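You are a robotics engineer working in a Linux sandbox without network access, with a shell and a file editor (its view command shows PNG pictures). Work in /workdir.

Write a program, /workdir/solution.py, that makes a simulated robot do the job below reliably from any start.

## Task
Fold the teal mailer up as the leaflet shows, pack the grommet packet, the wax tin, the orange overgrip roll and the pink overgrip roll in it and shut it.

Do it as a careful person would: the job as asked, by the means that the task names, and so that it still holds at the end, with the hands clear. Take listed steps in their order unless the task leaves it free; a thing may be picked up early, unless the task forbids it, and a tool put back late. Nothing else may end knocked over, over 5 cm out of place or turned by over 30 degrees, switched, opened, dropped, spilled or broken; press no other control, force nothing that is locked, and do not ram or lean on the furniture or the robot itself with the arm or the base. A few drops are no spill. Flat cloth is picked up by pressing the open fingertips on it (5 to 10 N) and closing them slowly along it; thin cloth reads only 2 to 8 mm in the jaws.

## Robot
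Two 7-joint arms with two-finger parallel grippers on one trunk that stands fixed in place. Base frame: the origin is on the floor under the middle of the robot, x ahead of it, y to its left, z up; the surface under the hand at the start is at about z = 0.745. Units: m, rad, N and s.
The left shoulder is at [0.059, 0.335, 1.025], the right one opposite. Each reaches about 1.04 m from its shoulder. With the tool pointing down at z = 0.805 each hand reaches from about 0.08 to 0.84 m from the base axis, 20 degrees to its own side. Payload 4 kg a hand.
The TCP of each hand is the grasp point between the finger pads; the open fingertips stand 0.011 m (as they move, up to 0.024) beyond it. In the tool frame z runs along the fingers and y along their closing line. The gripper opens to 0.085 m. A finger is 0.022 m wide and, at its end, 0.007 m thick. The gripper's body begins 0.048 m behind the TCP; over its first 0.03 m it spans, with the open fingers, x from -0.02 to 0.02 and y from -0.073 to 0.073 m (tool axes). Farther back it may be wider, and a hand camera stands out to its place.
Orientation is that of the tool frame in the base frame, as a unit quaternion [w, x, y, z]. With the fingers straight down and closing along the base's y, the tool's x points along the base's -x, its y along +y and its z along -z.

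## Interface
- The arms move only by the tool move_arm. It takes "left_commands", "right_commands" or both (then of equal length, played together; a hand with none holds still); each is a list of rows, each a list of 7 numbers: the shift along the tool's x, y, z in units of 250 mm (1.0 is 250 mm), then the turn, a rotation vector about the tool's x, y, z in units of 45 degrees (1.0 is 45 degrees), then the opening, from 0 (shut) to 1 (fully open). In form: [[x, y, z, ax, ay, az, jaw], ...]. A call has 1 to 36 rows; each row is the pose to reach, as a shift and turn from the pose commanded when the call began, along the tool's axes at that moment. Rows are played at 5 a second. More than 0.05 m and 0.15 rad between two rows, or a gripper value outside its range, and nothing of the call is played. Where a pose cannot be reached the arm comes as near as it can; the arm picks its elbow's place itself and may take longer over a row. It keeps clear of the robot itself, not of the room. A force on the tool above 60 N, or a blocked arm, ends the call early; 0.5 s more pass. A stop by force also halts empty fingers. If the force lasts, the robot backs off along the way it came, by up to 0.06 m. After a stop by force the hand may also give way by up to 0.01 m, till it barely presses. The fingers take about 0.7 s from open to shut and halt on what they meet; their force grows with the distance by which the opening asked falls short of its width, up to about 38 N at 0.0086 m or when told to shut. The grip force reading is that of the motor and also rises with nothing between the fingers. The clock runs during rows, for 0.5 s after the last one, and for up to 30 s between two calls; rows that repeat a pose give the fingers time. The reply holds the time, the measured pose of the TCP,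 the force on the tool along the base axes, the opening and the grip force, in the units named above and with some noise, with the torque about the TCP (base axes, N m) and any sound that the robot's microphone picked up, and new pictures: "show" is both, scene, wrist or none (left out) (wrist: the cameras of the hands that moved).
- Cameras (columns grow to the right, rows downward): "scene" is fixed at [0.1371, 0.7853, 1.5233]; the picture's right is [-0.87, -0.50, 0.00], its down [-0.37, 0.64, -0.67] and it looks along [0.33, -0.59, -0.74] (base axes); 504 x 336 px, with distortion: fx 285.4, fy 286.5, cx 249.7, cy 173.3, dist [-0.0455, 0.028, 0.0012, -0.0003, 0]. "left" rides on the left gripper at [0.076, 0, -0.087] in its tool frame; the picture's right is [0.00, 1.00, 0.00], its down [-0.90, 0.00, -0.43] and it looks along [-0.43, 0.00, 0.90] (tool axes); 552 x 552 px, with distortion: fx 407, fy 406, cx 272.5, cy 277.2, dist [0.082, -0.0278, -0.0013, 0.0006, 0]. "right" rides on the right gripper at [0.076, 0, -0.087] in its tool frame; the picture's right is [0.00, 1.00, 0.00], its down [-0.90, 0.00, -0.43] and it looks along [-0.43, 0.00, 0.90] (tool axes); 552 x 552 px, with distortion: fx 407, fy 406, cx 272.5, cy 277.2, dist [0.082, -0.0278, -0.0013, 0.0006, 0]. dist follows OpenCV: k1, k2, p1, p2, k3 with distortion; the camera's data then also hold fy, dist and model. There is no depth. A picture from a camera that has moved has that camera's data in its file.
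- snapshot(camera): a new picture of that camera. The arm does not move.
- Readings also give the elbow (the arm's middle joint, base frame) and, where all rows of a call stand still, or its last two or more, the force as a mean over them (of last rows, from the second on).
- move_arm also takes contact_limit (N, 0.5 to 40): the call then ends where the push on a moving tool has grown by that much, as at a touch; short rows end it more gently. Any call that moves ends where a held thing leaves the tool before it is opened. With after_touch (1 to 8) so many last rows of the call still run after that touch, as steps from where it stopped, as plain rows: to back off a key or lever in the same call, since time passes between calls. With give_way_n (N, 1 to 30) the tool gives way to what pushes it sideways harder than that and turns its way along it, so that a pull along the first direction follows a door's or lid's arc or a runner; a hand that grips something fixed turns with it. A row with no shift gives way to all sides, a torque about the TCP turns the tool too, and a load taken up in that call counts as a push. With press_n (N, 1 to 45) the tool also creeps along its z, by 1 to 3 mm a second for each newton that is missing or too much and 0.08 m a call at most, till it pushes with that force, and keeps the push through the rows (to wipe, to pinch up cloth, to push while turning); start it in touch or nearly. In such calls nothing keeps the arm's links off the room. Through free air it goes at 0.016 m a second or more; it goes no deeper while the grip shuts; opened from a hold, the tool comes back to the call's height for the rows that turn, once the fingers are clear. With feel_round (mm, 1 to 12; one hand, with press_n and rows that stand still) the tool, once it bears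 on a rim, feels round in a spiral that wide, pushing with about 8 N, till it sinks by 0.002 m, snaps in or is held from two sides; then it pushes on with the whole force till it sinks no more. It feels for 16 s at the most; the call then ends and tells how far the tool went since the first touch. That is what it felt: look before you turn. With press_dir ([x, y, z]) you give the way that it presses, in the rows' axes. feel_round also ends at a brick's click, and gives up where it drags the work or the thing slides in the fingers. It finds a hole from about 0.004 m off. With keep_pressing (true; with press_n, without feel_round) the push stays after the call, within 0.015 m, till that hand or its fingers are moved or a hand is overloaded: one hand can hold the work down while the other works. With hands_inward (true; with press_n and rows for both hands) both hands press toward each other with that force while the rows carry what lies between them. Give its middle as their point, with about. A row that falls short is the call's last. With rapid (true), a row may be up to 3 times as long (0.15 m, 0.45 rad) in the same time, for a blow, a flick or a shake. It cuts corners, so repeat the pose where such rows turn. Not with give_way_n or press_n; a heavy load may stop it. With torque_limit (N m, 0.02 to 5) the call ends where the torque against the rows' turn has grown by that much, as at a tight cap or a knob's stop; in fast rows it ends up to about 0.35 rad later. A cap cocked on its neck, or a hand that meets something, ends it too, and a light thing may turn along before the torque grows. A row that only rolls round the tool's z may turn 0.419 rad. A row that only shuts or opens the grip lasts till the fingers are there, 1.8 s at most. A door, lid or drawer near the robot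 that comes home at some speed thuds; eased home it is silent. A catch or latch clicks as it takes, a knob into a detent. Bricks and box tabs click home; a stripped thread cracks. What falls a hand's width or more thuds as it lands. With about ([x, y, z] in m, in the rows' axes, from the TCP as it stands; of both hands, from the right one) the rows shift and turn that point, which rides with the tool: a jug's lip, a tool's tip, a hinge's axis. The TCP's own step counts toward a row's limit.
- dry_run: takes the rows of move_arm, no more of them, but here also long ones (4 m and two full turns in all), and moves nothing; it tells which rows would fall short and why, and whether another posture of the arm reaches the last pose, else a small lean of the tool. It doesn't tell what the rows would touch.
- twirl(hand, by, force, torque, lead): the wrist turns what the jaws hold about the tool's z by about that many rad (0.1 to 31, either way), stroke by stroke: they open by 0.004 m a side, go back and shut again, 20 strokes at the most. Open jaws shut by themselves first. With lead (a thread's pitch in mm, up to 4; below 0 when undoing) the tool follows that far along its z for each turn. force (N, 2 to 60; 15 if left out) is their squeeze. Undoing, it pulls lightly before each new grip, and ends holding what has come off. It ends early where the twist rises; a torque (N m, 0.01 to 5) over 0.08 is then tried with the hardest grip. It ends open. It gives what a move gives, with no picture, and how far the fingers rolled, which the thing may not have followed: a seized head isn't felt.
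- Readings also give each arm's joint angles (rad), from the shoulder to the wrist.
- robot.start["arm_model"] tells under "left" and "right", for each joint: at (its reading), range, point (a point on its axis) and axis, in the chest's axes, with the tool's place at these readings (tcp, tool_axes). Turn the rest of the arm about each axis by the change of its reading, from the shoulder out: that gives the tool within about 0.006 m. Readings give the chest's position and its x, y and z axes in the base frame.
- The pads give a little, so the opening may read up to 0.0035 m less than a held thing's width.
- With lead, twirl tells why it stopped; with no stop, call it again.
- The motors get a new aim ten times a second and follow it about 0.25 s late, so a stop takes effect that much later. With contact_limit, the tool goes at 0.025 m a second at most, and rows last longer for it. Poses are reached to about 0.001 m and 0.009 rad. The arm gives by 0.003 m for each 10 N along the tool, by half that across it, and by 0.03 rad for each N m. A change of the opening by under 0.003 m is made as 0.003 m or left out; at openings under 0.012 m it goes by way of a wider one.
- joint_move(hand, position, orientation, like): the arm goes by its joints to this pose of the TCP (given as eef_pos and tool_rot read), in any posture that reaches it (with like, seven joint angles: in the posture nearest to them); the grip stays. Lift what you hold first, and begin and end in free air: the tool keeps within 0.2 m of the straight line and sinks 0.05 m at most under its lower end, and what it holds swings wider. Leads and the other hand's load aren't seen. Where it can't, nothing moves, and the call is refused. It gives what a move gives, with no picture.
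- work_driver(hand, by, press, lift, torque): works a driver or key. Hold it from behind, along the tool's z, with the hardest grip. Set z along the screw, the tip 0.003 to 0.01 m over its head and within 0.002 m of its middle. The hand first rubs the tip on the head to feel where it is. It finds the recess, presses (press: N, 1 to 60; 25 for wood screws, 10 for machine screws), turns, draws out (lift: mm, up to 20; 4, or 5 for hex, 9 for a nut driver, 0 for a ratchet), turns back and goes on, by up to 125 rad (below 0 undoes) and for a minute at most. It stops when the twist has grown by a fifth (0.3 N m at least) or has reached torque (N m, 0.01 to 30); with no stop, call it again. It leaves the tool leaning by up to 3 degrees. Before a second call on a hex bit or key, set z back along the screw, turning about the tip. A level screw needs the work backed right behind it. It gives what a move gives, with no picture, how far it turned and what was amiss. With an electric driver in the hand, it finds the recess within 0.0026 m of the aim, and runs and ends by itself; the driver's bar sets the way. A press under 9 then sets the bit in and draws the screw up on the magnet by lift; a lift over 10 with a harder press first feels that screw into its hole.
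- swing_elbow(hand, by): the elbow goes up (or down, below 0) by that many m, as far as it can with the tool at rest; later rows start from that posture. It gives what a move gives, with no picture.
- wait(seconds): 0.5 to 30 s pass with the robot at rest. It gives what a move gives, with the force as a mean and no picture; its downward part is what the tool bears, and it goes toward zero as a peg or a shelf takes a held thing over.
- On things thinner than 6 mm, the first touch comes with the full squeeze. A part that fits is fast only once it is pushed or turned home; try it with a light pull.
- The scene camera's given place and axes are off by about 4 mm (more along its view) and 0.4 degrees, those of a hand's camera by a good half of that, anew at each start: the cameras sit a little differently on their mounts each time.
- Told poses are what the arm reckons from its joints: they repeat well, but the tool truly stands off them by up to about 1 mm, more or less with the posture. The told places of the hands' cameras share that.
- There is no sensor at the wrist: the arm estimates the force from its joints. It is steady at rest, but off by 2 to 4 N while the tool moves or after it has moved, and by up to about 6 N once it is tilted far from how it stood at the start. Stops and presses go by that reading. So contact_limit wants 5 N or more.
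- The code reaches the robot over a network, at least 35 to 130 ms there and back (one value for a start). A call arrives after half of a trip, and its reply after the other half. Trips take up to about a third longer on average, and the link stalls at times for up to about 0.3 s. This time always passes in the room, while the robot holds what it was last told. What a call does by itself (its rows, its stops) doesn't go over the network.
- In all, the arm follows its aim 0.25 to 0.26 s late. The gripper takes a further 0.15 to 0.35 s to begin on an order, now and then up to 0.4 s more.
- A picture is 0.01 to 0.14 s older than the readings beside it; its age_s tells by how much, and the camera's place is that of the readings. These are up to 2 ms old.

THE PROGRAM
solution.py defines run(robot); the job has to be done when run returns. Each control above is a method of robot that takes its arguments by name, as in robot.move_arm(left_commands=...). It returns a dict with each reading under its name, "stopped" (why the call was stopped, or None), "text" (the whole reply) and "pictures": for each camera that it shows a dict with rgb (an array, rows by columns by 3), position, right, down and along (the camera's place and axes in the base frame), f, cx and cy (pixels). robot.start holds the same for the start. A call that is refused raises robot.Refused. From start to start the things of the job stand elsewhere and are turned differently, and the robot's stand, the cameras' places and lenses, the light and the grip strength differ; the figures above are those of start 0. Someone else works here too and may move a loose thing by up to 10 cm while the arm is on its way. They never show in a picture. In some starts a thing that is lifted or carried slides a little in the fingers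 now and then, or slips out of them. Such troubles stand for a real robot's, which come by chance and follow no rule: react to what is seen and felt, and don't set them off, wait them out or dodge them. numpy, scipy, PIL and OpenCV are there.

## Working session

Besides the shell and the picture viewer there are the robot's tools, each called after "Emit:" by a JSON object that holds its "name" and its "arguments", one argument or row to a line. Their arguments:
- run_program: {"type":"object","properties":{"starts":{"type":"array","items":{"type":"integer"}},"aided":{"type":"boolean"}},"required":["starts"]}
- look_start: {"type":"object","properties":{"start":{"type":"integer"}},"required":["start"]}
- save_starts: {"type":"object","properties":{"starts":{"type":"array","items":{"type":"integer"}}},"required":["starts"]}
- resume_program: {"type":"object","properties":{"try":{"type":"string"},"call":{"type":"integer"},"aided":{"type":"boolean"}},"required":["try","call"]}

Start 0 reads:
time: 0.0
left_eef_pos: [0.4208, 0.1855, 1.0674]
left_tool_rot: [0.0, 0.0, 1.0, 0.0]
left_ft_force: [0.0, 0.0, 0.0]
left_torque: [0.0, 0.0, 0.0]
left_grip_width: 0.0853
left_grip_force: 0.0
left_joint angles: [-0.098, 0.244, -0.611, 1.557, 0.141, 1.386, 2.616]
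left_elbow: [0.1571, 0.346, 1.4342]
right_eef_pos: [0.5224, -0.1508, 1.0211]
right_tool_rot: [0.001, 0.001, 1.0, 0.0]
right_ft_force: [0.0, 0.0, 0.0]
right_torque: [0.0, 0.0, 0.0]
right_grip_width: 0.0853
right_grip_force: 0.1
right_joint angles: [-0.007, 0.546, -0.646, 1.314, 0.325, 1.384, 2.513]
right_elbow: [0.2749, -0.338, 1.3861]
chest position: [0.0001, -0.0, 1.0249]
chest axes: [[1.0, 0.0, 0.0], [0.0, 1.0, 0.0], [0.0, 0.0, 1.0]]
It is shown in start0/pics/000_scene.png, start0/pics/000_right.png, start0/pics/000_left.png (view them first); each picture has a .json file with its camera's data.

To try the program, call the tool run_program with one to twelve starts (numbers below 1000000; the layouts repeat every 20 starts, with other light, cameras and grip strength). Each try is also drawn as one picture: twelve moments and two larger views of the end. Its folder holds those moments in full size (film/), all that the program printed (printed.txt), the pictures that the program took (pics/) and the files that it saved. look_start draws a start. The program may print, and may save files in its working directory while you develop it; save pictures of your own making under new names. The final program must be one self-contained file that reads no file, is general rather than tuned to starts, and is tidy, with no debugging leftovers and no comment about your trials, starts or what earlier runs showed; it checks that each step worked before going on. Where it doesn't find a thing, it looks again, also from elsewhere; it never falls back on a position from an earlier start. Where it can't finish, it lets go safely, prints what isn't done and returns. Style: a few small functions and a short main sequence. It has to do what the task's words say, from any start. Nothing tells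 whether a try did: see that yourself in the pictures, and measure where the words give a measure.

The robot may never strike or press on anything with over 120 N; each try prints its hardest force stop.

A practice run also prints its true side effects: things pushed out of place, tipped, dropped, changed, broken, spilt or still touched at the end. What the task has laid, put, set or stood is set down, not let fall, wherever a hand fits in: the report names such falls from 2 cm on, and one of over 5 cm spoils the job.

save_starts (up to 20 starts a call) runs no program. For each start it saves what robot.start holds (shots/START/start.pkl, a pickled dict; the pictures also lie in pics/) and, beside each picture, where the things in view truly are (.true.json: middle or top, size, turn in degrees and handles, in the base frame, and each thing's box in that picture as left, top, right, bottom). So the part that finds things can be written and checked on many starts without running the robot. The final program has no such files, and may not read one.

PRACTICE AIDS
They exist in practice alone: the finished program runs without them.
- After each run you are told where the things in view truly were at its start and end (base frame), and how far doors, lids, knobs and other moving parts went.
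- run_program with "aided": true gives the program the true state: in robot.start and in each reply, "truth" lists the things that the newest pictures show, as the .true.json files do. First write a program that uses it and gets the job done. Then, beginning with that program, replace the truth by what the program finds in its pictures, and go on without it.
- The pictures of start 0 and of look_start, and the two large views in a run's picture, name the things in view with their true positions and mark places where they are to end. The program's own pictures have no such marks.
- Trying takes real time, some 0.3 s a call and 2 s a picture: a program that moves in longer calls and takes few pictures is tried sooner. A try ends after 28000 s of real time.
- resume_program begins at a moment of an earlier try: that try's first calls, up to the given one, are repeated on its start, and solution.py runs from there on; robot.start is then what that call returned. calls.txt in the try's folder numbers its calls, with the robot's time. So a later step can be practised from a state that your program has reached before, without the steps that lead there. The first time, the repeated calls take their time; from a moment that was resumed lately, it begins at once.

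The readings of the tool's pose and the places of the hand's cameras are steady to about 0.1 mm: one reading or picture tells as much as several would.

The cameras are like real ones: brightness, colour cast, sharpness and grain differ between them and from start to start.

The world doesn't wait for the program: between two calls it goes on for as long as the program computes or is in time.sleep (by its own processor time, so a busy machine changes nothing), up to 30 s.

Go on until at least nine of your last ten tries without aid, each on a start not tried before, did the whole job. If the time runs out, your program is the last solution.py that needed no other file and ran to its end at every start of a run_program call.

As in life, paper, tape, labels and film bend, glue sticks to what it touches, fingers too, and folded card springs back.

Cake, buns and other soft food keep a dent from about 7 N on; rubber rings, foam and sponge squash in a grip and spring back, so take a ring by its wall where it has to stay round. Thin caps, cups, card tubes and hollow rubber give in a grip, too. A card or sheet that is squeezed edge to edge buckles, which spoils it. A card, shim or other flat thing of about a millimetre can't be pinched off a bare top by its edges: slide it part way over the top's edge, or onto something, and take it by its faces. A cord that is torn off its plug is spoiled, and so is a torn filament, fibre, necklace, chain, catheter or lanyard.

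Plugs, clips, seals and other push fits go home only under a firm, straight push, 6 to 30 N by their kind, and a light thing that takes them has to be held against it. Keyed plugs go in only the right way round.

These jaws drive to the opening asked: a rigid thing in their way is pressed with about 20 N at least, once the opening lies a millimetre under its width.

```bash
cd /workdir; ls -laR . | head -50; cat start0/pics/*.json; nproc; free -g; python3 -V; pip list 2>/dev/null
```

```text
.:
total 16
drwxr-xr-x  4 agent agent 4096 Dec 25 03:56 .
drwxr-xr-x 22 root  root  4096 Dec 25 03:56 ..
drwxr-xr-x  2 agent agent 4096 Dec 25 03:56 pics
drwxr-xr-x  3 agent agent 4096 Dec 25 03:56 start0

./pics:
total 8
drwxr-xr-x 2 agent agent 4096 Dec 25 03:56 .
drwxr-xr-x 4 agent agent 4096 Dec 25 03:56 ..

./start0:
total 12
drwxr-xr-x 3 agent agent 4096 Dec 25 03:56 .
drwxr-xr-x 4 agent agent 4096 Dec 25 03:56 ..
drwxr-xr-x 2 agent agent 4096 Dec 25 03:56 pics

./start0/pics:
total 992
drwxr-xr-x 2 agent agent   4096 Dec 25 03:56 .
drwxr-xr-x 3 agent agent   4096 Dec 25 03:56 ..
-rw-r--r-- 1 agent agent    273 Jan  1  1970 000_left.json
-rw-r--r-- 1 agent agent 404978 Jan  1  1970 000_left.png
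-rw-r--r-- 1 agent agent    275 Jan  1  1970 000_right.json
-rw-r--r-- 1 agent agent 327970 Jan  1  1970 000_right.png
-rw-r--r-- 1 agent agent    277 Jan  1  1970 000_scene.json
-rw-r--r-- 1 agent agent 257153 Jan  1  1970 000_scene.png
{"position": [0.3453, 0.1853, 1.1545], "right": [0.0003, 1.0, 0.0004], "down": [0.9032, -0.0004, 0.4292], "along": [0.4292, 0.0002, -0.9032], "f": 407.0, "cx": 272.5, "cy": 277.2, "fy": 406.0, "dist": [0.082, -0.0278, -0.0013, 0.0006, 0], "model": "radial", "age_s": 0.035}{"position": [0.4475, -0.1506, 1.1086], "right": [0.0009, 1.0, 0.0002], "down": [0.9025, -0.0009, 0.4307], "along": [0.4307, -0.0003, -0.9025], "f": 407.0, "cx": 272.5, "cy": 277.2, "fy": 406.0, "dist": [0.082, -0.0278, -0.0013, 0.0006, 0], "model": "radial", "age_s": 0.027}{"position": [0.1371, 0.7853, 1.5233], "right": [-0.8686, -0.4955, 0.0], "down": [-0.3661, 0.6418, -0.6738], "along": [0.3339, -0.5853, -0.7389], "f": 285.4, "cx": 249.7, "cy": 173.3, "fy": 286.5, "dist": [-0.0455, 0.028, 0.0012, -0.0003, 0], "model": "radial", "age_s": 0.037}2
               total        used        free      shared  buff/cache   available
Mem:               3           0           3           0           0           3
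Swap:              0           0           0
Python 3.13.15
```

View /workdir/start0/pics/000_scene.png

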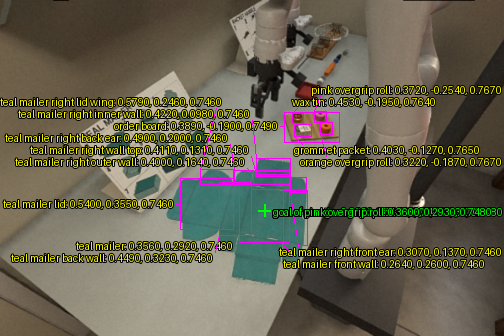

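View /workdir/start0/pics/000_right.png

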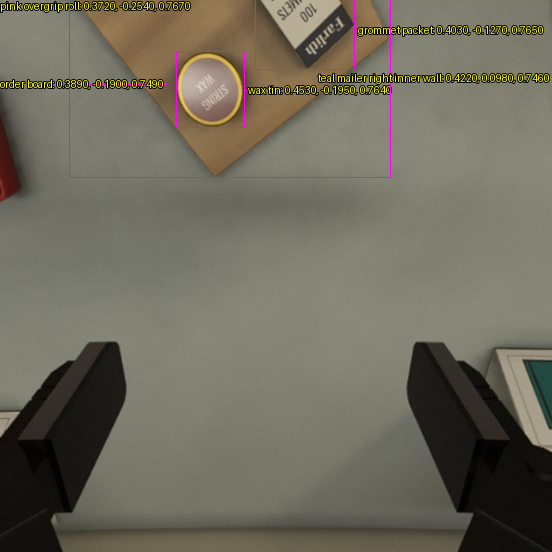

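View /workdir/start0/pics/000_left.png

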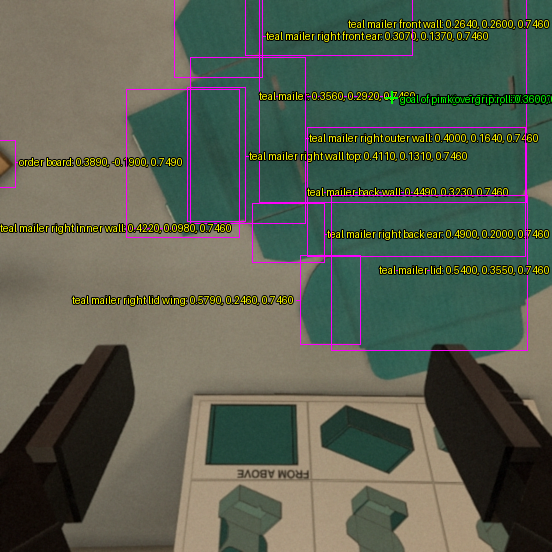

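Emit:
{"name": "save_starts", "arguments": {
  "starts": [0,1,2,3,4,5,6,7,8,9,10,11,12,13,14,15,16,17,18,19]
}}

```text
shots/0: start.pkl, pics/000_scene.true.json, pics/000_right.true.json, pics/000_left.true.json
shots/1: start.pkl, pics/000_scene.true.json, pics/000_right.true.json, pics/000_left.true.json
shots/2: start.pkl, pics/000_scene.true.json, pics/000_right.true.json, pics/000_left.true.json
shots/3: start.pkl, pics/000_scene.true.json, pics/000_right.true.json, pics/000_left.true.json
shots/4: start.pkl, pics/000_scene.true.json, pics/000_right.true.json, pics/000_left.true.json
shots/5: start.pkl, pics/000_scene.true.json, pics/000_right.true.json, pics/000_left.true.json
shots/6: start.pkl, pics/000_scene.true.json, pics/000_right.true.json, pics/000_left.true.json
shots/7: start.pkl, pics/000_scene.true.json, pics/000_right.true.json, pics/000_left.true.json
shots/8: start.pkl, pics/000_scene.true.json, pics/000_right.true.json, pics/000_left.true.json
shots/9: start.pkl, pics/000_scene.true.json, pics/000_right.true.json, pics/000_left.true.json
shots/10: start.pkl, pics/000_scene.true.json, pics/000_right.true.json, pics/000_left.true.json
shots/11: start.pkl, pics/000_scene.true.json, pics/000_right.true.json, pics/000_left.true.json
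shots/12: start.pkl, pics/000_scene.true.json, pics/000_right.true.json, pics/000_left.true.json
shots/13: start.pkl, pics/000_scene.true.json, pics/000_right.true.json, pics/000_left.true.json
shots/14: start.pkl, pics/000_scene.true.json, pics/000_right.true.json, pics/000_left.true.json
shots/15: start.pkl, pics/000_scene.true.json, pics/000_right.true.json, pics/000_left.true.json
shots/16: start.pkl, pics/000_scene.true.json, pics/000_right.true.json, pics/000_left.true.json
shots/17: start.pkl, pics/000_scene.true.json, pics/000_right.true.json, pics/000_left.true.json
shots/18: start.pkl, pics/000_scene.true.json, pics/000_right.true.json, pics/000_left.true.json
shots/19: start.pkl, pics/000_scene.true.json, pics/000_right.true.json, pics/000_left.true.json
```

```bash
cd /workdir; ls -R shots | head -40; python3 -c "import numpy, scipy, cv2, PIL; print(numpy.__version__, scipy.__version__, cv2.__version__, PIL.__version__)"; python3 -c "import matplotlib; print(matplotlib.__version__)"; python3 -c "import mujoco"
```

```text
shots:
0
1
10
11
12
13
14
15
16
17
18
19
2
3
4
5
6
7
8
9

shots/0:
pics
start.pkl

shots/0/pics:
000_left.json
000_left.png
000_left.true.json
000_right.json
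000_right.png
000_right.true.json
000_scene.json
000_scene.png
000_scene.true.json

shots/1:
pics
start.pkl
2.3.5 1.16.1 4.12.0 12.3.0Traceback (most recent call last):
  File "<string>", line 1, in <module>
    import matplotlib; print(matplotlib.__version__)
    ^^^^^^^^^^^^^^^^^
ModuleNotFoundError: No module named 'matplotlib'
```

```bash
cd /workdir; cat shots/0/pics/000_scene.true.json; echo; python3 -c "
import pickle
s=pickle.load(open('shots/0/start.pkl','rb'))
for k,v in s.items():
    if k=='pictures':
        for c,p in v.items(): print(c,{a:(b if a!='rgb' else b.shape) for a,b in p.items()})
    else: print(k,v)
"
```

```text
{"time_s": 0.0, "things": [{"name": "teal mailer", "centre": [0.356, 0.292, 0.746], "size": [0.206, 0.133, 0.003], "yaw": -71.0, "tilt": 0, "foot_top_z": [0.745, 0.748], "box": [239, 184, 289, 242]}, {"name": "grommet packet", "centre": [0.403, -0.127, 0.765], "size": [0.04, 0.06, 0.022], "yaw": -50.0, "tilt": 0, "foot_top_z": [0.754, 0.776], "box": [294, 124, 311, 136]}, {"name": "teal mailer inside", "top": [0.36, 0.293, 0.748], "size": [0.162, 0.106], "yaw": -71.0}, {"name": "wax tin", "centre": [0.453, -0.195, 0.764], "size": [0.049, 0.049, 0.021], "yaw": -54.0, "tilt": 0, "foot_top_z": [0.754, 0.775], "box": [292, 113, 303, 123]}, {"name": "orange overgrip roll", "centre": [0.322, -0.187, 0.767], "size": [0.044, 0.044, 0.026], "yaw": -54.0, "tilt": 0, "foot_top_z": [0.754, 0.78], "box": [320, 122, 332, 134]}, {"name": "pink overgrip roll", "centre": [0.372, -0.254, 0.767], "size": [0.044, 0.044, 0.026], "yaw": -34.0, "tilt": 0, "foot_top_z": [0.754, 0.78], "box": [314, 111, 326, 122]}, {"name": "order board", "centre": [0.389, -0.19, 0.749], "size": [0.17, 0.2, 0.009], "yaw": -54.0, "tilt": 0, "foot_top_z": [0.745, 0.754], "box":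 [284, 112, 339, 142]}, {"name": "teal mailer right outer wall", "centre": [0.4, 0.164, 0.746], "moves": "turns", "axis": [-0.95, -0.32, 0.0], "pivot": [0.39, 0.194, 0.746], "now": 0.0, "shut_open": [90.0, 0.0], "box": [251, 171, 290, 189]}, {"name": "teal mailer right wall top", "centre": [0.411, 0.131, 0.746], "moves": "turns", "axis": [-0.95, -0.32, 0.0], "pivot": [0.41, 0.134, 0.746], "now": 0.0, "shut_open": [90.0, 0.0], "box": [255, 170, 290, 176]}, {"name": "teal mailer right back ear", "centre": [0.49, 0.2, 0.746], "handles": [[0.494, 0.176, 0.746]], "moves": "turns", "axis": [-0.95, -0.32, 0.0], "pivot": [0.482, 0.229, 0.746], "now": 0.0, "shut_open": [90.0, 0.0], "box": [234, 170, 253, 184]}, {"name": "teal mailer right inner wall", "centre": [0.422, 0.098, 0.746], "handles": [[0.43, 0.076, 0.746]], "moves": "turns", "axis": [-0.95, -0.32, 0.0], "pivot": [0.412, 0.128, 0.746], "now": 0.0, "shut_open": [90.0, 0.0], "box": [256, 158, 290, 174]}, {"name": "teal mailer right front ear", "centre": [0.307, 0.137, 0.746], "handles": [[0.319, 0.115, 0.746]], "moves": "turns", "axis": [-0.95, -0.32, 0.0], "pivot": [0.295, 0.165, 0.746], "now": -0.0, "shut_open": [90.0, 0.0], "box": [290, 177, 306, 192]}, {"name": "teal mailer back wall", "centre": [0.449, 0.323, 0.746], "moves": "turns", "axis": [0.32, -0.95, 0.0], "pivot": [0.419, 0.313, 0.746], "now": -0.0, "shut_open": [90.0, 0.0], "box": [219, 182, 251, 235]}, {"name": "teal mailer right lid wing", "centre": [0.579, 0.246, 0.746], "handles": [[0.6, 0.229, 0.746]], "moves": "turns", "axis": [-0.95, -0.32, 0.0], "pivot": [0.568, 0.267, 0.746], "now": 0.0, "shut_open": [90.0, 0.0], "box": [200, 169, 233, 184]}, {"name": "teal mailer front wall", "centre": [0.264, 0.26, 0.746], "moves": "turns", "axis": [-0.32, 0.95, 0.0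], "pivot": [0.293, 0.27, 0.746], "now": 0.0, "shut_open": [90.0, 0.0], "box": [283, 190, 307, 245]}, {"name": "teal mailer lid", "centre": [0.54, 0.355, 0.746], "moves": "turns", "axis": [0.32, -0.95, 0.0], "pivot": [0.479, 0.334, 0.746], "now": 0.0, "shut_open": [90.0, 0.0], "box": [180, 178, 233, 229]}]}
stopped None
text time: 0.0
left_eef_pos: [0.4208, 0.1855, 1.0674]
left_tool_rot: [0.0, 0.0, 1.0, 0.0]
left_ft_force: [0.0, 0.0, 0.0]
left_torque: [0.0, 0.0, 0.0]
left_grip_width: 0.0853
left_grip_force: 0.0
left_joint angles: [-0.098, 0.244, -0.611, 1.557, 0.141, 1.386, 2.616]
left_elbow: [0.1571, 0.346, 1.4342]
right_eef_pos: [0.5224, -0.1508, 1.0211]
right_tool_rot: [0.001, 0.001, 1.0, 0.0]
right_ft_force: [0.0, 0.0, 0.0]
right_torque: [0.0, 0.0, 0.0]
right_grip_width: 0.0853
right_grip_force: 0.1
right_joint angles: [-0.007, 0.546, -0.646, 1.314, 0.325, 1.384, 2.513]
right_elbow: [0.2749, -0.338, 1.3861]
chest position: [0.0001, -0.0, 1.0249]
chest axes: [[1.0, 0.0, 0.0], [0.0, 1.0, 0.0], [0.0, 0.0, 1.0]]
time 0.0
left_eef_pos [0.4208, 0.1855, 1.0674]
left_tool_rot [0.0, 0.0, 1.0, 0.0]
left_ft_force [0.0, 0.0, 0.0]
left_torque [0.0, 0.0, 0.0]
left_grip_width 0.0853
left_grip_force 0.0
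left_joint angles [-0.098, 0.244, -0.611, 1.557, 0.141, 1.386, 2.616]
left_elbow [0.1571, 0.346, 1.4342]
right_eef_pos [0.5224, -0.1508, 1.0211]
right_tool_rot [0.001, 0.001, 1.0, 0.0]
right_ft_force [0.0, 0.0, 0.0]
right_torque [0.0, 0.0, 0.0]
right_grip_width 0.0853
right_grip_force 0.1
right_joint angles [-0.007, 0.546, -0.646, 1.314, 0.325, 1.384, 2.513]
right_elbow [0.2749, -0.338, 1.3861]
chest position [0.0001, -0.0, 1.0249]
chest axes [[1.0, 0.0, 0.0], [0.0, 1.0, 0.0], [0.0, 0.0, 1.0]]
scene {'position': array([0.1371, 0.7853, 1.5233]), 'right': array([-0.8686, -0.4955,  0.    ]), 'down': array([-0.3661,  0.6418, -0.6738]), 'along': array([ 0.3339, -0.5853, -0.7389]), 'f': 285.4, 'cx': 249.7, 'cy': 173.3, 'fy': 286.5, 'dist': array([-0.0455,  0.028 ,  0.0012, -0.0003,  0.    ]), 'model': 'radial', 'age_s': 0.037, 'rgb': (336, 504, 3)}
right {'position': array([ 0.4475, -0.1506,  1.1086]), 'right': array([9.e-04, 1.e+00, 2.e-04]), 'down': array([ 9.025e-01, -9.000e-04,  4.307e-01]), 'along': array([ 4.307e-01, -3.000e-04, -9.025e-01]), 'f': 407.0, 'cx': 272.5, 'cy': 277.2, 'fy': 406.0, 'dist': array([ 0.082 , -0.0278, -0.0013,  0.0006,  0.    ]), 'model': 'radial', 'age_s': 0.027, 'rgb': (552, 552, 3)}
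left {'position': array([0.3453, 0.1853, 1.1545]), 'right': array([3.e-04, 1.e+00, 4.e-04]), 'down': array([ 9.032e-01, -4.000e-04,  4.292e-01]), 'along': array([ 4.292e-01,  2.000e-04, -9.032e-01]), 'f': 407.0, 'cx': 272.5, 'cy': 277.2, 'fy': 406.0, 'dist': array([ 0.082 , -0.0278, -0.0013,  0.0006,  0.    ]), 'model': 'radial', 'age_s': 0.035, 'rgb': (552, 552, 3)}
arm_model {'left': {'at': [-0.09844, 0.24365, -0.61156, 1.55701, 0.1419, 1.38614, 2.6166], 'range': [[-3.05433, 3.05433], [-2.19911, 2.19911], [-3.05433, 3.05433], [0.03491, 2.53073], [-3.05433, 3.05433], [-2.04204, 2.04204], [-3.05433, 3.05433]], 'point': [[0.06, 0.33, -0.1284], [0.0595, 0.3353, 0.0], [0.1094, 0.3467, 0.2042], [0.1569, 0.3461, 0.4092], [0.3311, 0.2378, 0.3717], [0.4211, 0.1854, 0.3522], [0.4209, 0.1854, 0.1847]], 'axis': [[0.0, 0.0, -1.0], [-0.0982, 0.9952, 0.0], [0.2402, 0.0237, 0.9704], [0.4741, 0.8695, -0.1386], [0.8503, -0.493, -0.1842], [0.5017, 0.8651, 0.0005], [-0.0002, 0.0007, -1.0]], 'slides': [False, False, False, False, False, False, False], 'tcp': [0.4209, 0.1855, 0.0427], 'tool_axes': [[-1.0, 0.0005, 0.0002], [0.0005, 1.0, 0.0007], [-0.0002, 0.0007, -1.0]]}, 'right': {'at': [-0.00646, 0.54629, -0.64664, 1.31371, 0.32446, 1.3844, 2.51275], 'range': [[-3.05433, 3.05433], [-2.19911, 2.19911], [-3.05433, 3.05433], [0.03491, 2.53073], [-3.05433, 3.05433], [-2.04204, 2.04204], [-3.05433, 3.05433]], 'point': [[0.06, -0.33, -0.1284], [0.06, -0.3354, 0.0], [0.1692, -0.3425, 0.1798], [0.2753, -0.3381, 0.3615], [0.4378, -0.2126, 0.3252], [0.522, -0.1513, 0.3058], [0.5221, -0.151, 0.1383]], 'axis': [[0.0, 0.0, 1.0], [0.0065, 1.0, 0.0], [-0.5195, 0.0034, -0.8545], [-0.5096, 0.8015, 0.313], [-0.7955, -0.5775, 0.1837], [-0.5875, 0.8092, -0.0004], [-0.0016, -0.0007, 1.0]], 'slides': [False, False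, False, False, False, False, False], 'tcp': [0.5224, -0.1509, -0.0037], 'tool_axes': [[-1.0, 0.0009, -0.0016], [0.0009, 1.0, 0.0007], [0.0016, 0.0007, -1.0]]}}
```

```bash
cd /workdir; mkdir -p v; python3 -c "
from PIL import Image
for g in range(2):
    im=Image.new('RGB',(504*3,336*4))
    for i in range(10):
        im.paste(Image.open(f'shots/{g*10+i}/pics/000_scene.png'),((i%3)*504,(i//3)*336))
    im.save(f'v/sc{g}.png')
"
```

```text
(no output)
```

View /workdir/v/sc0.png

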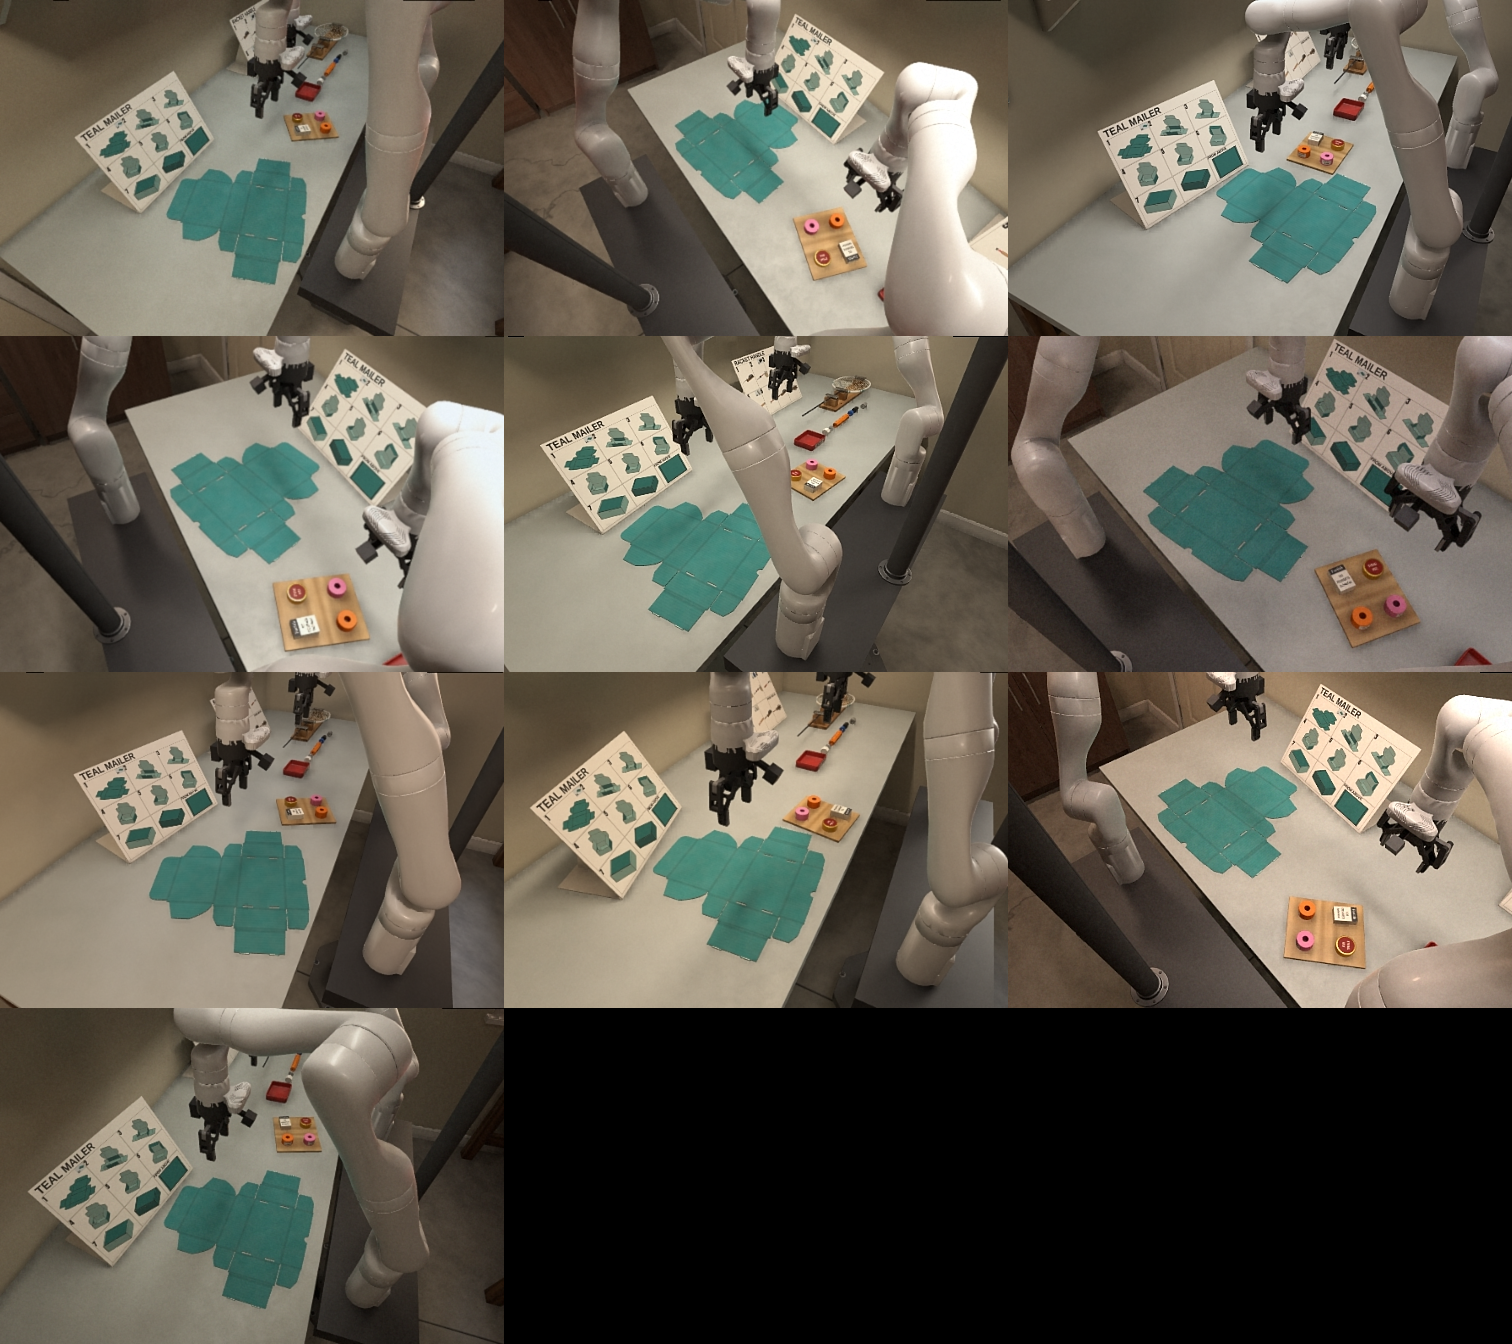

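View /workdir/v/sc1.png

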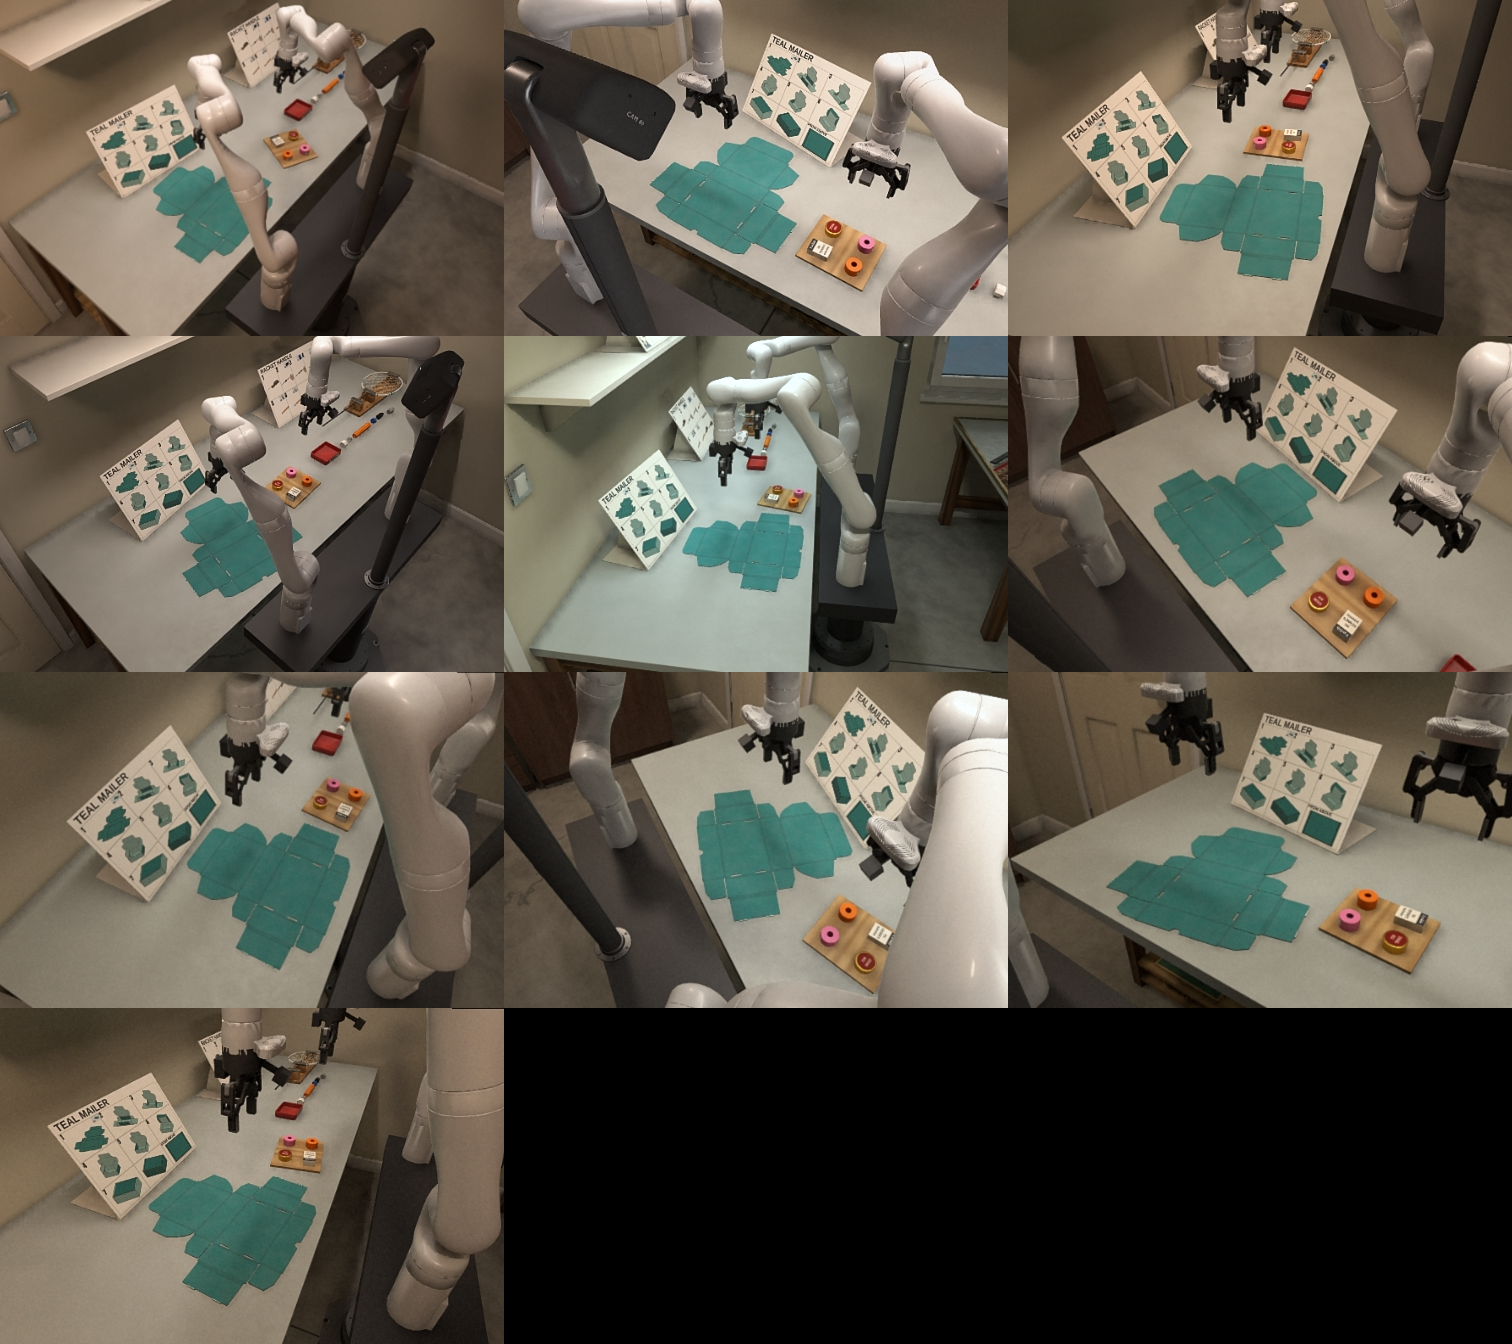

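```bash
cd /workdir; cat > tab.py <<'E'
import json,numpy as np,pickle
for i in range(20):
    T={}
    for c in ['scene','left','right']:
        for t in json.load(open(f'shots/{i}/pics/000_{c}.true.json'))['things']: T[t['name']]=t
    m=T['teal mailer']
    s=pickle.load(open(f'shots/{i}/start.pkl','rb'))
    print(i,m['centre'],m['size'],m['yaw'],m['foot_top_z'],T.get('teal mailer inside',{}).get('size'),'| board',T['order board']['centre'],T['order board']['yaw'], s['left_eef_pos'],s['right_eef_pos'],s['chest position'])
    print('    ',[ (n[:4],T[n]['centre'][:2],T[n]['size'],T[n]['yaw']) for n in ['grommet packet','wax tin','orange overgrip roll','pink overgrip roll'] if n in T])
names={}
for i in range(20):
    T={}
    for c in ['scene','left','right']:
        for t in json.load(open(f'shots/{i}/pics/000_{c}.true.json'))['things']: T[t['name']]=t
    m=T['teal mailer']; a=np.radians(m['yaw']); R=np.array([[np.cos(a),np.sin(a)],[-np.sin(a),np.cos(a)]])
    for n,t in T.items():
        if 'pivot' in t:
            f=lambda p:R@(np.array(p[:2])-m['centre'][:2])*1000
            names.setdefault(n,[]).append(np.r_[f(t['centre']),f(t['pivot']),f(t['handles'][0]) if 'handles' in t else [0,0],t['shut_open']])
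        elif n not in names: names[n]=None
for n,v in names.items():
    print(n, None if v is None else (len(v),np.mean(v,0).round(1),np.std(v,0).round(1)))
E
python3 tab.py
```

```text
0 [0.356, 0.292, 0.746] [0.206, 0.133, 0.003] -71.0 [0.745, 0.748] [0.162, 0.106] | board [0.389, -0.19, 0.749] -54.0 [0.4208, 0.1855, 1.0674] [0.5224, -0.1508, 1.0211] [0.0001, -0.0, 1.0249]
     [('grom', [0.403, -0.127], [0.04, 0.06, 0.022], -50.0), ('wax ', [0.453, -0.195], [0.049, 0.049, 0.021], -54.0), ('oran', [0.322, -0.187], [0.044, 0.044, 0.026], -54.0), ('pink', [0.372, -0.254], [0.044, 0.044, 0.026], -34.0)]
1 [0.409, 0.299, 0.746] [0.206, 0.133, 0.003] -81.0 [0.745, 0.748] [0.162, 0.106] | board [0.487, -0.172, 0.749] 159.0 [0.4951, 0.2242, 1.0076] [0.5156, -0.1714, 1.0369] [-0.0001, 0.0001, 1.0246]
     [('grom', [0.509, -0.232], [0.04, 0.06, 0.022], 163.0), ('wax ', [0.431, -0.201], [0.049, 0.049, 0.021], 159.0), ('oran', [0.545, -0.139], [0.044, 0.044, 0.026], 159.0), ('pink', [0.467, -0.108], [0.044, 0.044, 0.026], 179.0)]
2 [0.363, 0.178, 0.746] [0.206, 0.133, 0.003] -99.0 [0.745, 0.748] [0.162, 0.106] | board [0.481, -0.151, 0.749] 179.0 [0.4927, 0.2285, 1.0145] [0.4913, -0.2323, 1.0539] [0.0001, 0.0001, 1.0246]
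     [('grom', [0.522, -0.2], [0.04, 0.06, 0.022], -177.0), ('wax ', [0.438, -0.198], [0.049, 0.049, 0.021], 179.0), ('oran', [0.524, -0.1], [0.044, 0.044, 0.026], 179.0), ('pink', [0.44, -0.098], [0.044, 0.044, 0.026], -161.0)]
3 [0.358, 0.216, 0.746] [0.206, 0.133, 0.003] -75.0 [0.745, 0.748] [0.162, 0.106] | board [0.404, -0.193, 0.749] 71.0 [0.511, 0.1847, 1.0381] [0.4859, -0.2434, 0.9857] [-0.0, 0.0001, 1.0249]
     [('grom', [0.345, -0.217], [0.04, 0.06, 0.022], 75.0), ('wax ', [0.373, -0.138], [0.049, 0.049, 0.021], 71.0), ('oran', [0.439, -0.25], [0.044, 0.044, 0.026], 71.0), ('pink', [0.467, -0.171], [0.044, 0.044, 0.026], 91.0)]
4 [0.362, 0.25, 0.746] [0.206, 0.133, 0.003] -81.0 [0.745, 0.748] [0.162, 0.106] | board [0.345, -0.239, 0.749] -8.0 [0.5245, 0.142, 0.9982] [0.5278, -0.2872, 1.0163] [-0.0001, 0.0001, 1.0247]
     [('grom', [0.311, -0.186], [0.04, 0.06, 0.022], -4.0), ('wax ', [0.394, -0.198], [0.049, 0.049, 0.021], -8.0), ('oran', [0.297, -0.285], [0.044, 0.044, 0.026], -8.0), ('pink', [0.38, -0.297], [0.044, 0.044, 0.026], 12.0)]
5 [0.362, 0.158, 0.746] [0.206, 0.133, 0.003] -78.0 [0.745, 0.748] [0.162, 0.106] | board [0.474, -0.239, 0.749] -22.0 [0.5305, 0.1159, 0.9826] [0.4726, -0.2683, 1.059] [-0.0001, -0.0002, 1.0248]
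     [('grom', [0.454, -0.179], [0.04, 0.06, 0.022], -18.0), ('wax ', [0.531, -0.21], [0.049, 0.049, 0.021], -22.0), ('oran', [0.416, -0.271], [0.044, 0.044, 0.026], -22.0), ('pink', [0.494, -0.303], [0.044, 0.044, 0.026], -2.0)]Traceback (most recent call last):
  File "/workdir/tab.py", line 8, in <module>
    print(i,m['centre'],m['size'],m['yaw'],m['foot_top_z'],T.get('teal mailer inside',{}).get('size'),'| board',T['order board']['centre'],T['order board']['yaw'], s['left_eef_pos'],s['right_eef_pos'],s['chest position'])
                                                                                                                ~^^^^^^^^^^^^^^^
KeyError: 'order board'
```

```bash
cd /workdir; sed -i "s/T\['order board'\]\['centre'\],T\['order board'\]\['yaw'\], s\['left_eef_pos'\],s\['right_eef_pos'\],s\['chest position'\]/T.get('order board',{}).get('centre'),T.get('order board',{}).get('yaw')/; s/T\[n\]\['size'\],//; s/m\['size'\],m\['yaw'\],m\['foot_top_z'\],T.get('teal mailer inside',{}).get('size')/m['size'],m['yaw']/" tab.py; python3 tab.py
```

```text
0 [0.356, 0.292, 0.746] [0.206, 0.133, 0.003] -71.0 | board [0.389, -0.19, 0.749] -54.0
     [('grom', [0.403, -0.127], -50.0), ('wax ', [0.453, -0.195], -54.0), ('oran', [0.322, -0.187], -54.0), ('pink', [0.372, -0.254], -34.0)]
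1 [0.409, 0.299, 0.746] [0.206, 0.133, 0.003] -81.0 | board [0.487, -0.172, 0.749] 159.0
     [('grom', [0.509, -0.232], 163.0), ('wax ', [0.431, -0.201], 159.0), ('oran', [0.545, -0.139], 159.0), ('pink', [0.467, -0.108], 179.0)]
2 [0.363, 0.178, 0.746] [0.206, 0.133, 0.003] -99.0 | board [0.481, -0.151, 0.749] 179.0
     [('grom', [0.522, -0.2], -177.0), ('wax ', [0.438, -0.198], 179.0), ('oran', [0.524, -0.1], 179.0), ('pink', [0.44, -0.098], -161.0)]
3 [0.358, 0.216, 0.746] [0.206, 0.133, 0.003] -75.0 | board [0.404, -0.193, 0.749] 71.0
     [('grom', [0.345, -0.217], 75.0), ('wax ', [0.373, -0.138], 71.0), ('oran', [0.439, -0.25], 71.0), ('pink', [0.467, -0.171], 91.0)]
4 [0.362, 0.25, 0.746] [0.206, 0.133, 0.003] -81.0 | board [0.345, -0.239, 0.749] -8.0
     [('grom', [0.311, -0.186], -4.0), ('wax ', [0.394, -0.198], -8.0), ('oran', [0.297, -0.285], -8.0), ('pink', [0.38, -0.297], 12.0)]
5 [0.362, 0.158, 0.746] [0.206, 0.133, 0.003] -78.0 | board [0.474, -0.239, 0.749] -22.0
     [('grom', [0.454, -0.179], -18.0), ('wax ', [0.531, -0.21], -22.0), ('oran', [0.416, -0.271], -22.0), ('pink', [0.494, -0.303], -2.0)]
6 [0.414, 0.23, 0.746] [0.206, 0.133, 0.003] -68.0 | board None None
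     [('grom', [0.429, -0.111], -58.0), ('wax ', [0.469, -0.185], -62.0), ('oran', [0.341, -0.158], -62.0), ('pink', [0.381, -0.232], -42.0)]
7 [0.459, 0.258, 0.746] [0.206, 0.133, 0.003] -84.0 | board [0.426, -0.082, 0.749] 83.0
     [('grom', [0.373, -0.117], 87.0), ('wax ', [0.384, -0.034], 83.0), ('oran', [0.472, -0.13], 83.0), ('pink', [0.483, -0.046], 103.0)]
8 [0.361, 0.313, 0.746] [0.206, 0.133, 0.003] -85.0 | board [0.362, -0.17, 0.749] -138.0
     [('grom', [0.426, -0.178], -134.0), ('wax ', [0.363, -0.234], -138.0), ('oran', [0.359, -0.104], -138.0), ('pink', [0.296, -0.16], -118.0)]
9 [0.361, 0.22, 0.746] [0.206, 0.133, 0.003] -90.0 | board [0.361, -0.233, 0.749] -162.0
     [('grom', [0.416, -0.265], -158.0), ('wax ', [0.337, -0.292], -162.0), ('oran', [0.385, -0.17], -162.0), ('pink', [0.305, -0.197], -142.0)]
10 [0.416, 0.162, 0.746] [0.206, 0.133, 0.003] -86.0 | board [0.425, -0.29, 0.749] -117.0
     [('grom', [0.487, -0.274], -113.0), ('wax ', [0.449, -0.349], -117.0), ('oran', [0.397, -0.229], -117.0), ('pink', [0.36, -0.304], -97.0)]
11 [0.457, 0.202, 0.746] [0.206, 0.133, 0.003] -92.0 | board [0.485, -0.185, 0.749] -3.0
     [('grom', [0.446, -0.135], 1.0), ('wax ', [0.529, -0.139], -3.0), ('oran', [0.441, -0.235], -3.0), ('pink', [0.525, -0.239], 17.0)]
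12 [0.365, 0.259, 0.746] [0.206, 0.133, 0.003] -80.0 | board [0.472, -0.09, 0.749] 96.0
     [('grom', [0.429, -0.137], 100.0), ('wax ', [0.419, -0.053], 96.0), ('oran', [0.528, -0.126], 96.0), ('pink', [0.519, -0.042], 116.0)]
13 [0.365, 0.25, 0.746] [0.206, 0.133, 0.003] -101.0 | board [0.47, -0.153, 0.749] 4.0
     [('grom', [0.425, -0.108], 8.0), ('wax ', [0.509, -0.102], 4.0), ('oran', [0.431, -0.208], 4.0), ('pink', [0.515, -0.202], 24.0)]
14 [0.359, 0.202, 0.746] [0.206, 0.133, 0.003] -91.0 | board [0.324, -0.154, 0.749] -103.0
     [('grom', [0.38, -0.124], -99.0), ('wax ', [0.361, -0.205], -103.0), ('oran', [0.282, -0.101], -103.0), ('pink', [0.263, -0.183], -83.0)]
15 [0.361, 0.266, 0.746] [0.206, 0.133, 0.003] -93.0 | board [0.451, -0.127, 0.749] 94.0
     [('grom', [0.406, -0.172], 98.0), ('wax ', [0.401, -0.089], 94.0), ('oran', [0.506, -0.166], 94.0), ('pink', [0.501, -0.082], 114.0)]
16 [0.357, 0.196, 0.746] [0.206, 0.133, 0.003] -90.0 | board [0.352, -0.175, 0.749] -7.0
     [('grom', [0.316, -0.123], -3.0), ('wax ', [0.4, -0.133], -7.0), ('oran', [0.305, -0.222], -7.0), ('pink', [0.388, -0.232], 13.0)]
17 [0.366, 0.119, 0.746] [0.206, 0.133, 0.003] -108.0 | board [0.477, -0.273, 0.749] -158.0
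     [('grom', [0.534, -0.302], -154.0), ('wax ', [0.456, -0.333], -158.0), ('oran', [0.497, -0.209], -158.0), ('pink', [0.419, -0.24], -138.0)]
18 [0.457, 0.237, 0.746] [0.206, 0.133, 0.003] -79.0 | board [0.585, -0.136, 0.749] 177.0
     [('grom', [0.624, -0.186], -179.0), ('wax ', [0.54, -0.181], 177.0), ('oran', [0.63, -0.086], 177.0), ('pink', [0.546, -0.081], -163.0)]
19 [0.457, 0.238, 0.746] [0.206, 0.133, 0.003] -96.0 | board [0.455, -0.164, 0.749] 9.0
     [('grom', [0.406, -0.124], 13.0), ('wax ', [0.489, -0.11], 9.0), ('oran', [0.422, -0.222], 9.0), ('pink', [0.505, -0.209], 29.0)]
teal mailer None
grommet packet None
teal mailer inside None
wax tin None
orange overgrip roll None
pink overgrip roll None
order board None
teal mailer right outer wall (17, array([135.2,  -0.3, 103.3,  -0.2,   0. ,   0. ,  90. ,   0. ]), array([0.3, 0.8, 0.3, 0.7, 0. , 0. , 0. , 0. ]))
teal mailer right wall top (9, array([170. ,  -0.2, 166.4,  -0.4,   0. ,   0. ,  90. ,   0. ]), array([0.4, 1.1, 0.4, 0.9, 0. , 0. , 0. , 0. ]))
teal mailer right back ear (18, array([130. ,  96.5, 100.1,  98.6, 154.6,  92.5,  90. ,   0. ]), array([0.6, 0.8, 0.7, 0.6, 0.7, 0.9, 0. , 0. ]))
teal mailer right inner wall (6, array([ 2.042e+02, -5.000e-01,  1.730e+02, -2.000e-01,  2.276e+02,
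       -2.000e-01,  9.000e+01,  0.000e+00]), array([0.5, 1.3, 0.4, 1.1, 0.5, 1.3, 0. , 0. ]))
teal mailer right front ear (3, array([130.4, -96.7, 100.4, -98.9, 155. , -92.5,  90. ,   0. ]), array([0.4, 0.9, 0.4, 0.7, 0.6, 0.9, 0. , 0. ]))
teal mailer back wall (20, array([ 0.3, 98.2,  0.3, 66.5,  0. ,  0. , 90. ,  0. ]), array([0.7, 0.2, 0.5, 0.4, 0. , 0. , 0. , 0. ]))
teal mailer right lid wing (16, array([116. , 196. ,  92.3, 192.6, 138.3, 210. ,  90. ,   0. ]), array([1.1, 0.8, 1. , 0.6, 1.1, 0.9, 0. , 0. ]))
teal mailer front wall (8, array([ -0.1, -97.7,   0.2, -66.7,   0. ,   0. ,  90. ,   0. ]), array([0.5, 0.2, 0.2, 0.4, 0. , 0. , 0. , 0. ]))
teal mailer lid (20, array([  0.3, 194.4,   0.2, 129.5,   0. ,   0. ,  90. ,   0. ]), array([1. , 0.4, 0.8, 0.3, 0. , 0. , 0. , 0. ]))
teal mailer left back ear (14, array([-129.4,   96.9,  -99.5,   99. , -154.1,   92.9,   90. ,    0. ]), array([0.6, 0.7, 0.6, 0.4, 0.6, 0.8, 0. , 0. ]))
teal mailer left lid wing (12, array([-115. ,  196.2,  -91.6,  192.9, -137.6,  210.7,   90. ,    0. ]), array([0.8, 0.6, 1. , 0.5, 0.9, 0.6, 0. , 0. ]))
teal mailer left outer wall (9, array([-134.8,    0.2, -103.1,    0.2,    0. ,    0. ,   90. ,    0. ]), array([0.4, 0.7, 0.3, 0.7, 0. , 0. , 0. , 0. ]))
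teal mailer left wall top (6, array([-169.8,    0.4, -166.2,    0.2,    0. ,    0. ,   90. ,    0. ]), array([0.5, 1.1, 0.4, 1. , 0. , 0. , 0. , 0. ]))
teal mailer left inner wall (2, array([-2.037e+02,  3.000e-01, -1.729e+02,  0.000e+00, -2.268e+02,
        1.000e-01,  9.000e+01,  0.000e+00]), array([0.3, 1.1, 0.1, 1.1, 0.3, 1.6, 0. , 0. ]))
teal mailer tuck flap (11, array([  0.5, 287.1,   0.4, 259. ,   0.6, 307.1,  90. ,   0. ]), array([1.5, 0.4, 1.5, 0.3, 1.6, 0.5, 0. , 0. ]))
red scrap tray None
teal mailer left front ear (4, array([-129.8,  -96.7, -100.1,  -98.6, -154.6,  -92.7,   90. ,    0. ]), array([0.6, 0.9, 0.3, 0.7, 0.5, 1.1, 0. , 0. ]))
mailer leaflet None
```

```bash
cd /workdir; grep -h -o '{"name": "mailer leaflet[^}]*}' shots/*/pics/*.true.json | head; grep -h -o '{"name": "red scrap[^}]*}' shots/*/pics/*.true.json | head -5
cat > solution.py <<'E'
import numpy as np, pickle
from scipy.spatial.transform import Rotation as Rot
from PIL import Image
def quat(q): return Rot.from_quat([q[1],q[2],q[3],q[0]])
def run(robot):
    S={h:[np.array(robot.start[h+'_eef_pos']),quat(robot.start[h+'_tool_rot'])] for h in ('left','right')}
    def go(h,p,R,j=1):
        p0,R0=S[h]
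        d=R0.inv().apply(np.array(p)-p0); r=(R0.inv()*R).as_rotvec()
        n=int(max(np.linalg.norm(d)/0.03,np.linalg.norm(r)/0.1))+1
        rows=[list(d*k/n/0.25)+list(r*k/n/(np.pi/4))+[j] for k in range(1,n+1)]
        o=robot.move_arm(**{h+'_commands':rows},show='both')
        print(o['text'])
        S[h]=[np.array(p),R]
        return o
    D=Rot.from_quat([0,1,0,0])
    def cam(h,pos,yaw,pitch,j=1):
        R=Rot.from_euler('z',yaw,degrees=True)*Rot.from_euler('y',-pitch+25.4,degrees=True)*D
        return go(h,np.array(pos)-R.apply([0.076,0,-0.087]),R,j)
    print([a for a in dir(robot) if not a.startswith('_')])
    cam('left',[0.36,0.30,1.25],19,12)
    cam('left',[0.50,0.30,1.05],0,60)
    cam('left',[0.58,0.33,1.0],0,65)
    cam('left',[0.36,0.25,1.1],19,20)
    cam('left',[0.36,0.18,0.95],19,20,0)
    cam('right',[0.36,-0.19,1.05],0,10)
E
```

```text
{"name": "mailer leaflet", "centre": [0.794, 0.224, 0.878], "size": [0.42, 0.193, 0.265], "yaw": -88.0, "tilt": 0, "foot_top_z": [0.745, 1.01], "box": [61, 335, 522, 562]}
{"name": "mailer leaflet", "centre": [0.794, 0.224, 0.878], "size": [0.42, 0.193, 0.265], "yaw": -88.0, "tilt": 0, "foot_top_z": [0.745, 1.01], "box": [413, 384, 560, 563]}
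{"name": "mailer leaflet", "centre": [0.794, 0.224, 0.878], "size": [0.42, 0.193, 0.265], "yaw": -88.0, "tilt": 0, "foot_top_z": [0.745, 1.01], "box": [66, 53, 221, 230]}
{"name": "red scrap tray", "centre": [0.541, -0.525, 0.759], "size": [0.12, 0.095, 0.028], "yaw": -90.0, "tilt": 0, "foot_top_z": [0.745, 0.773]}
{"name": "red scrap tray", "centre": [0.541, -0.525, 0.759], "size": [0.12, 0.095, 0.028], "yaw": -90.0, "tilt": 0, "foot_top_z": [0.745, 0.773], "box": [-11, 152, 157, 271]}
{"name": "red scrap tray", "centre": [0.541, -0.525, 0.759], "size": [0.12, 0.095, 0.028], "yaw": -90.0, "tilt": 0, "foot_top_z": [0.745, 0.773], "box": [284, 99, 312, 121]}
{"name": "red scrap tray", "centre": [0.491, -0.425, 0.759], "size": [0.12, 0.095, 0.028], "yaw": -90.0, "tilt": 0, "foot_top_z": [0.745, 0.773]}
{"name": "red scrap tray", "centre": [0.491, -0.425, 0.759], "size": [0.12, 0.095, 0.028], "yaw": -90.0, "tilt": 0, "foot_top_z": [0.745, 0.773], "box": [-11, 129, 126, 264]}
```

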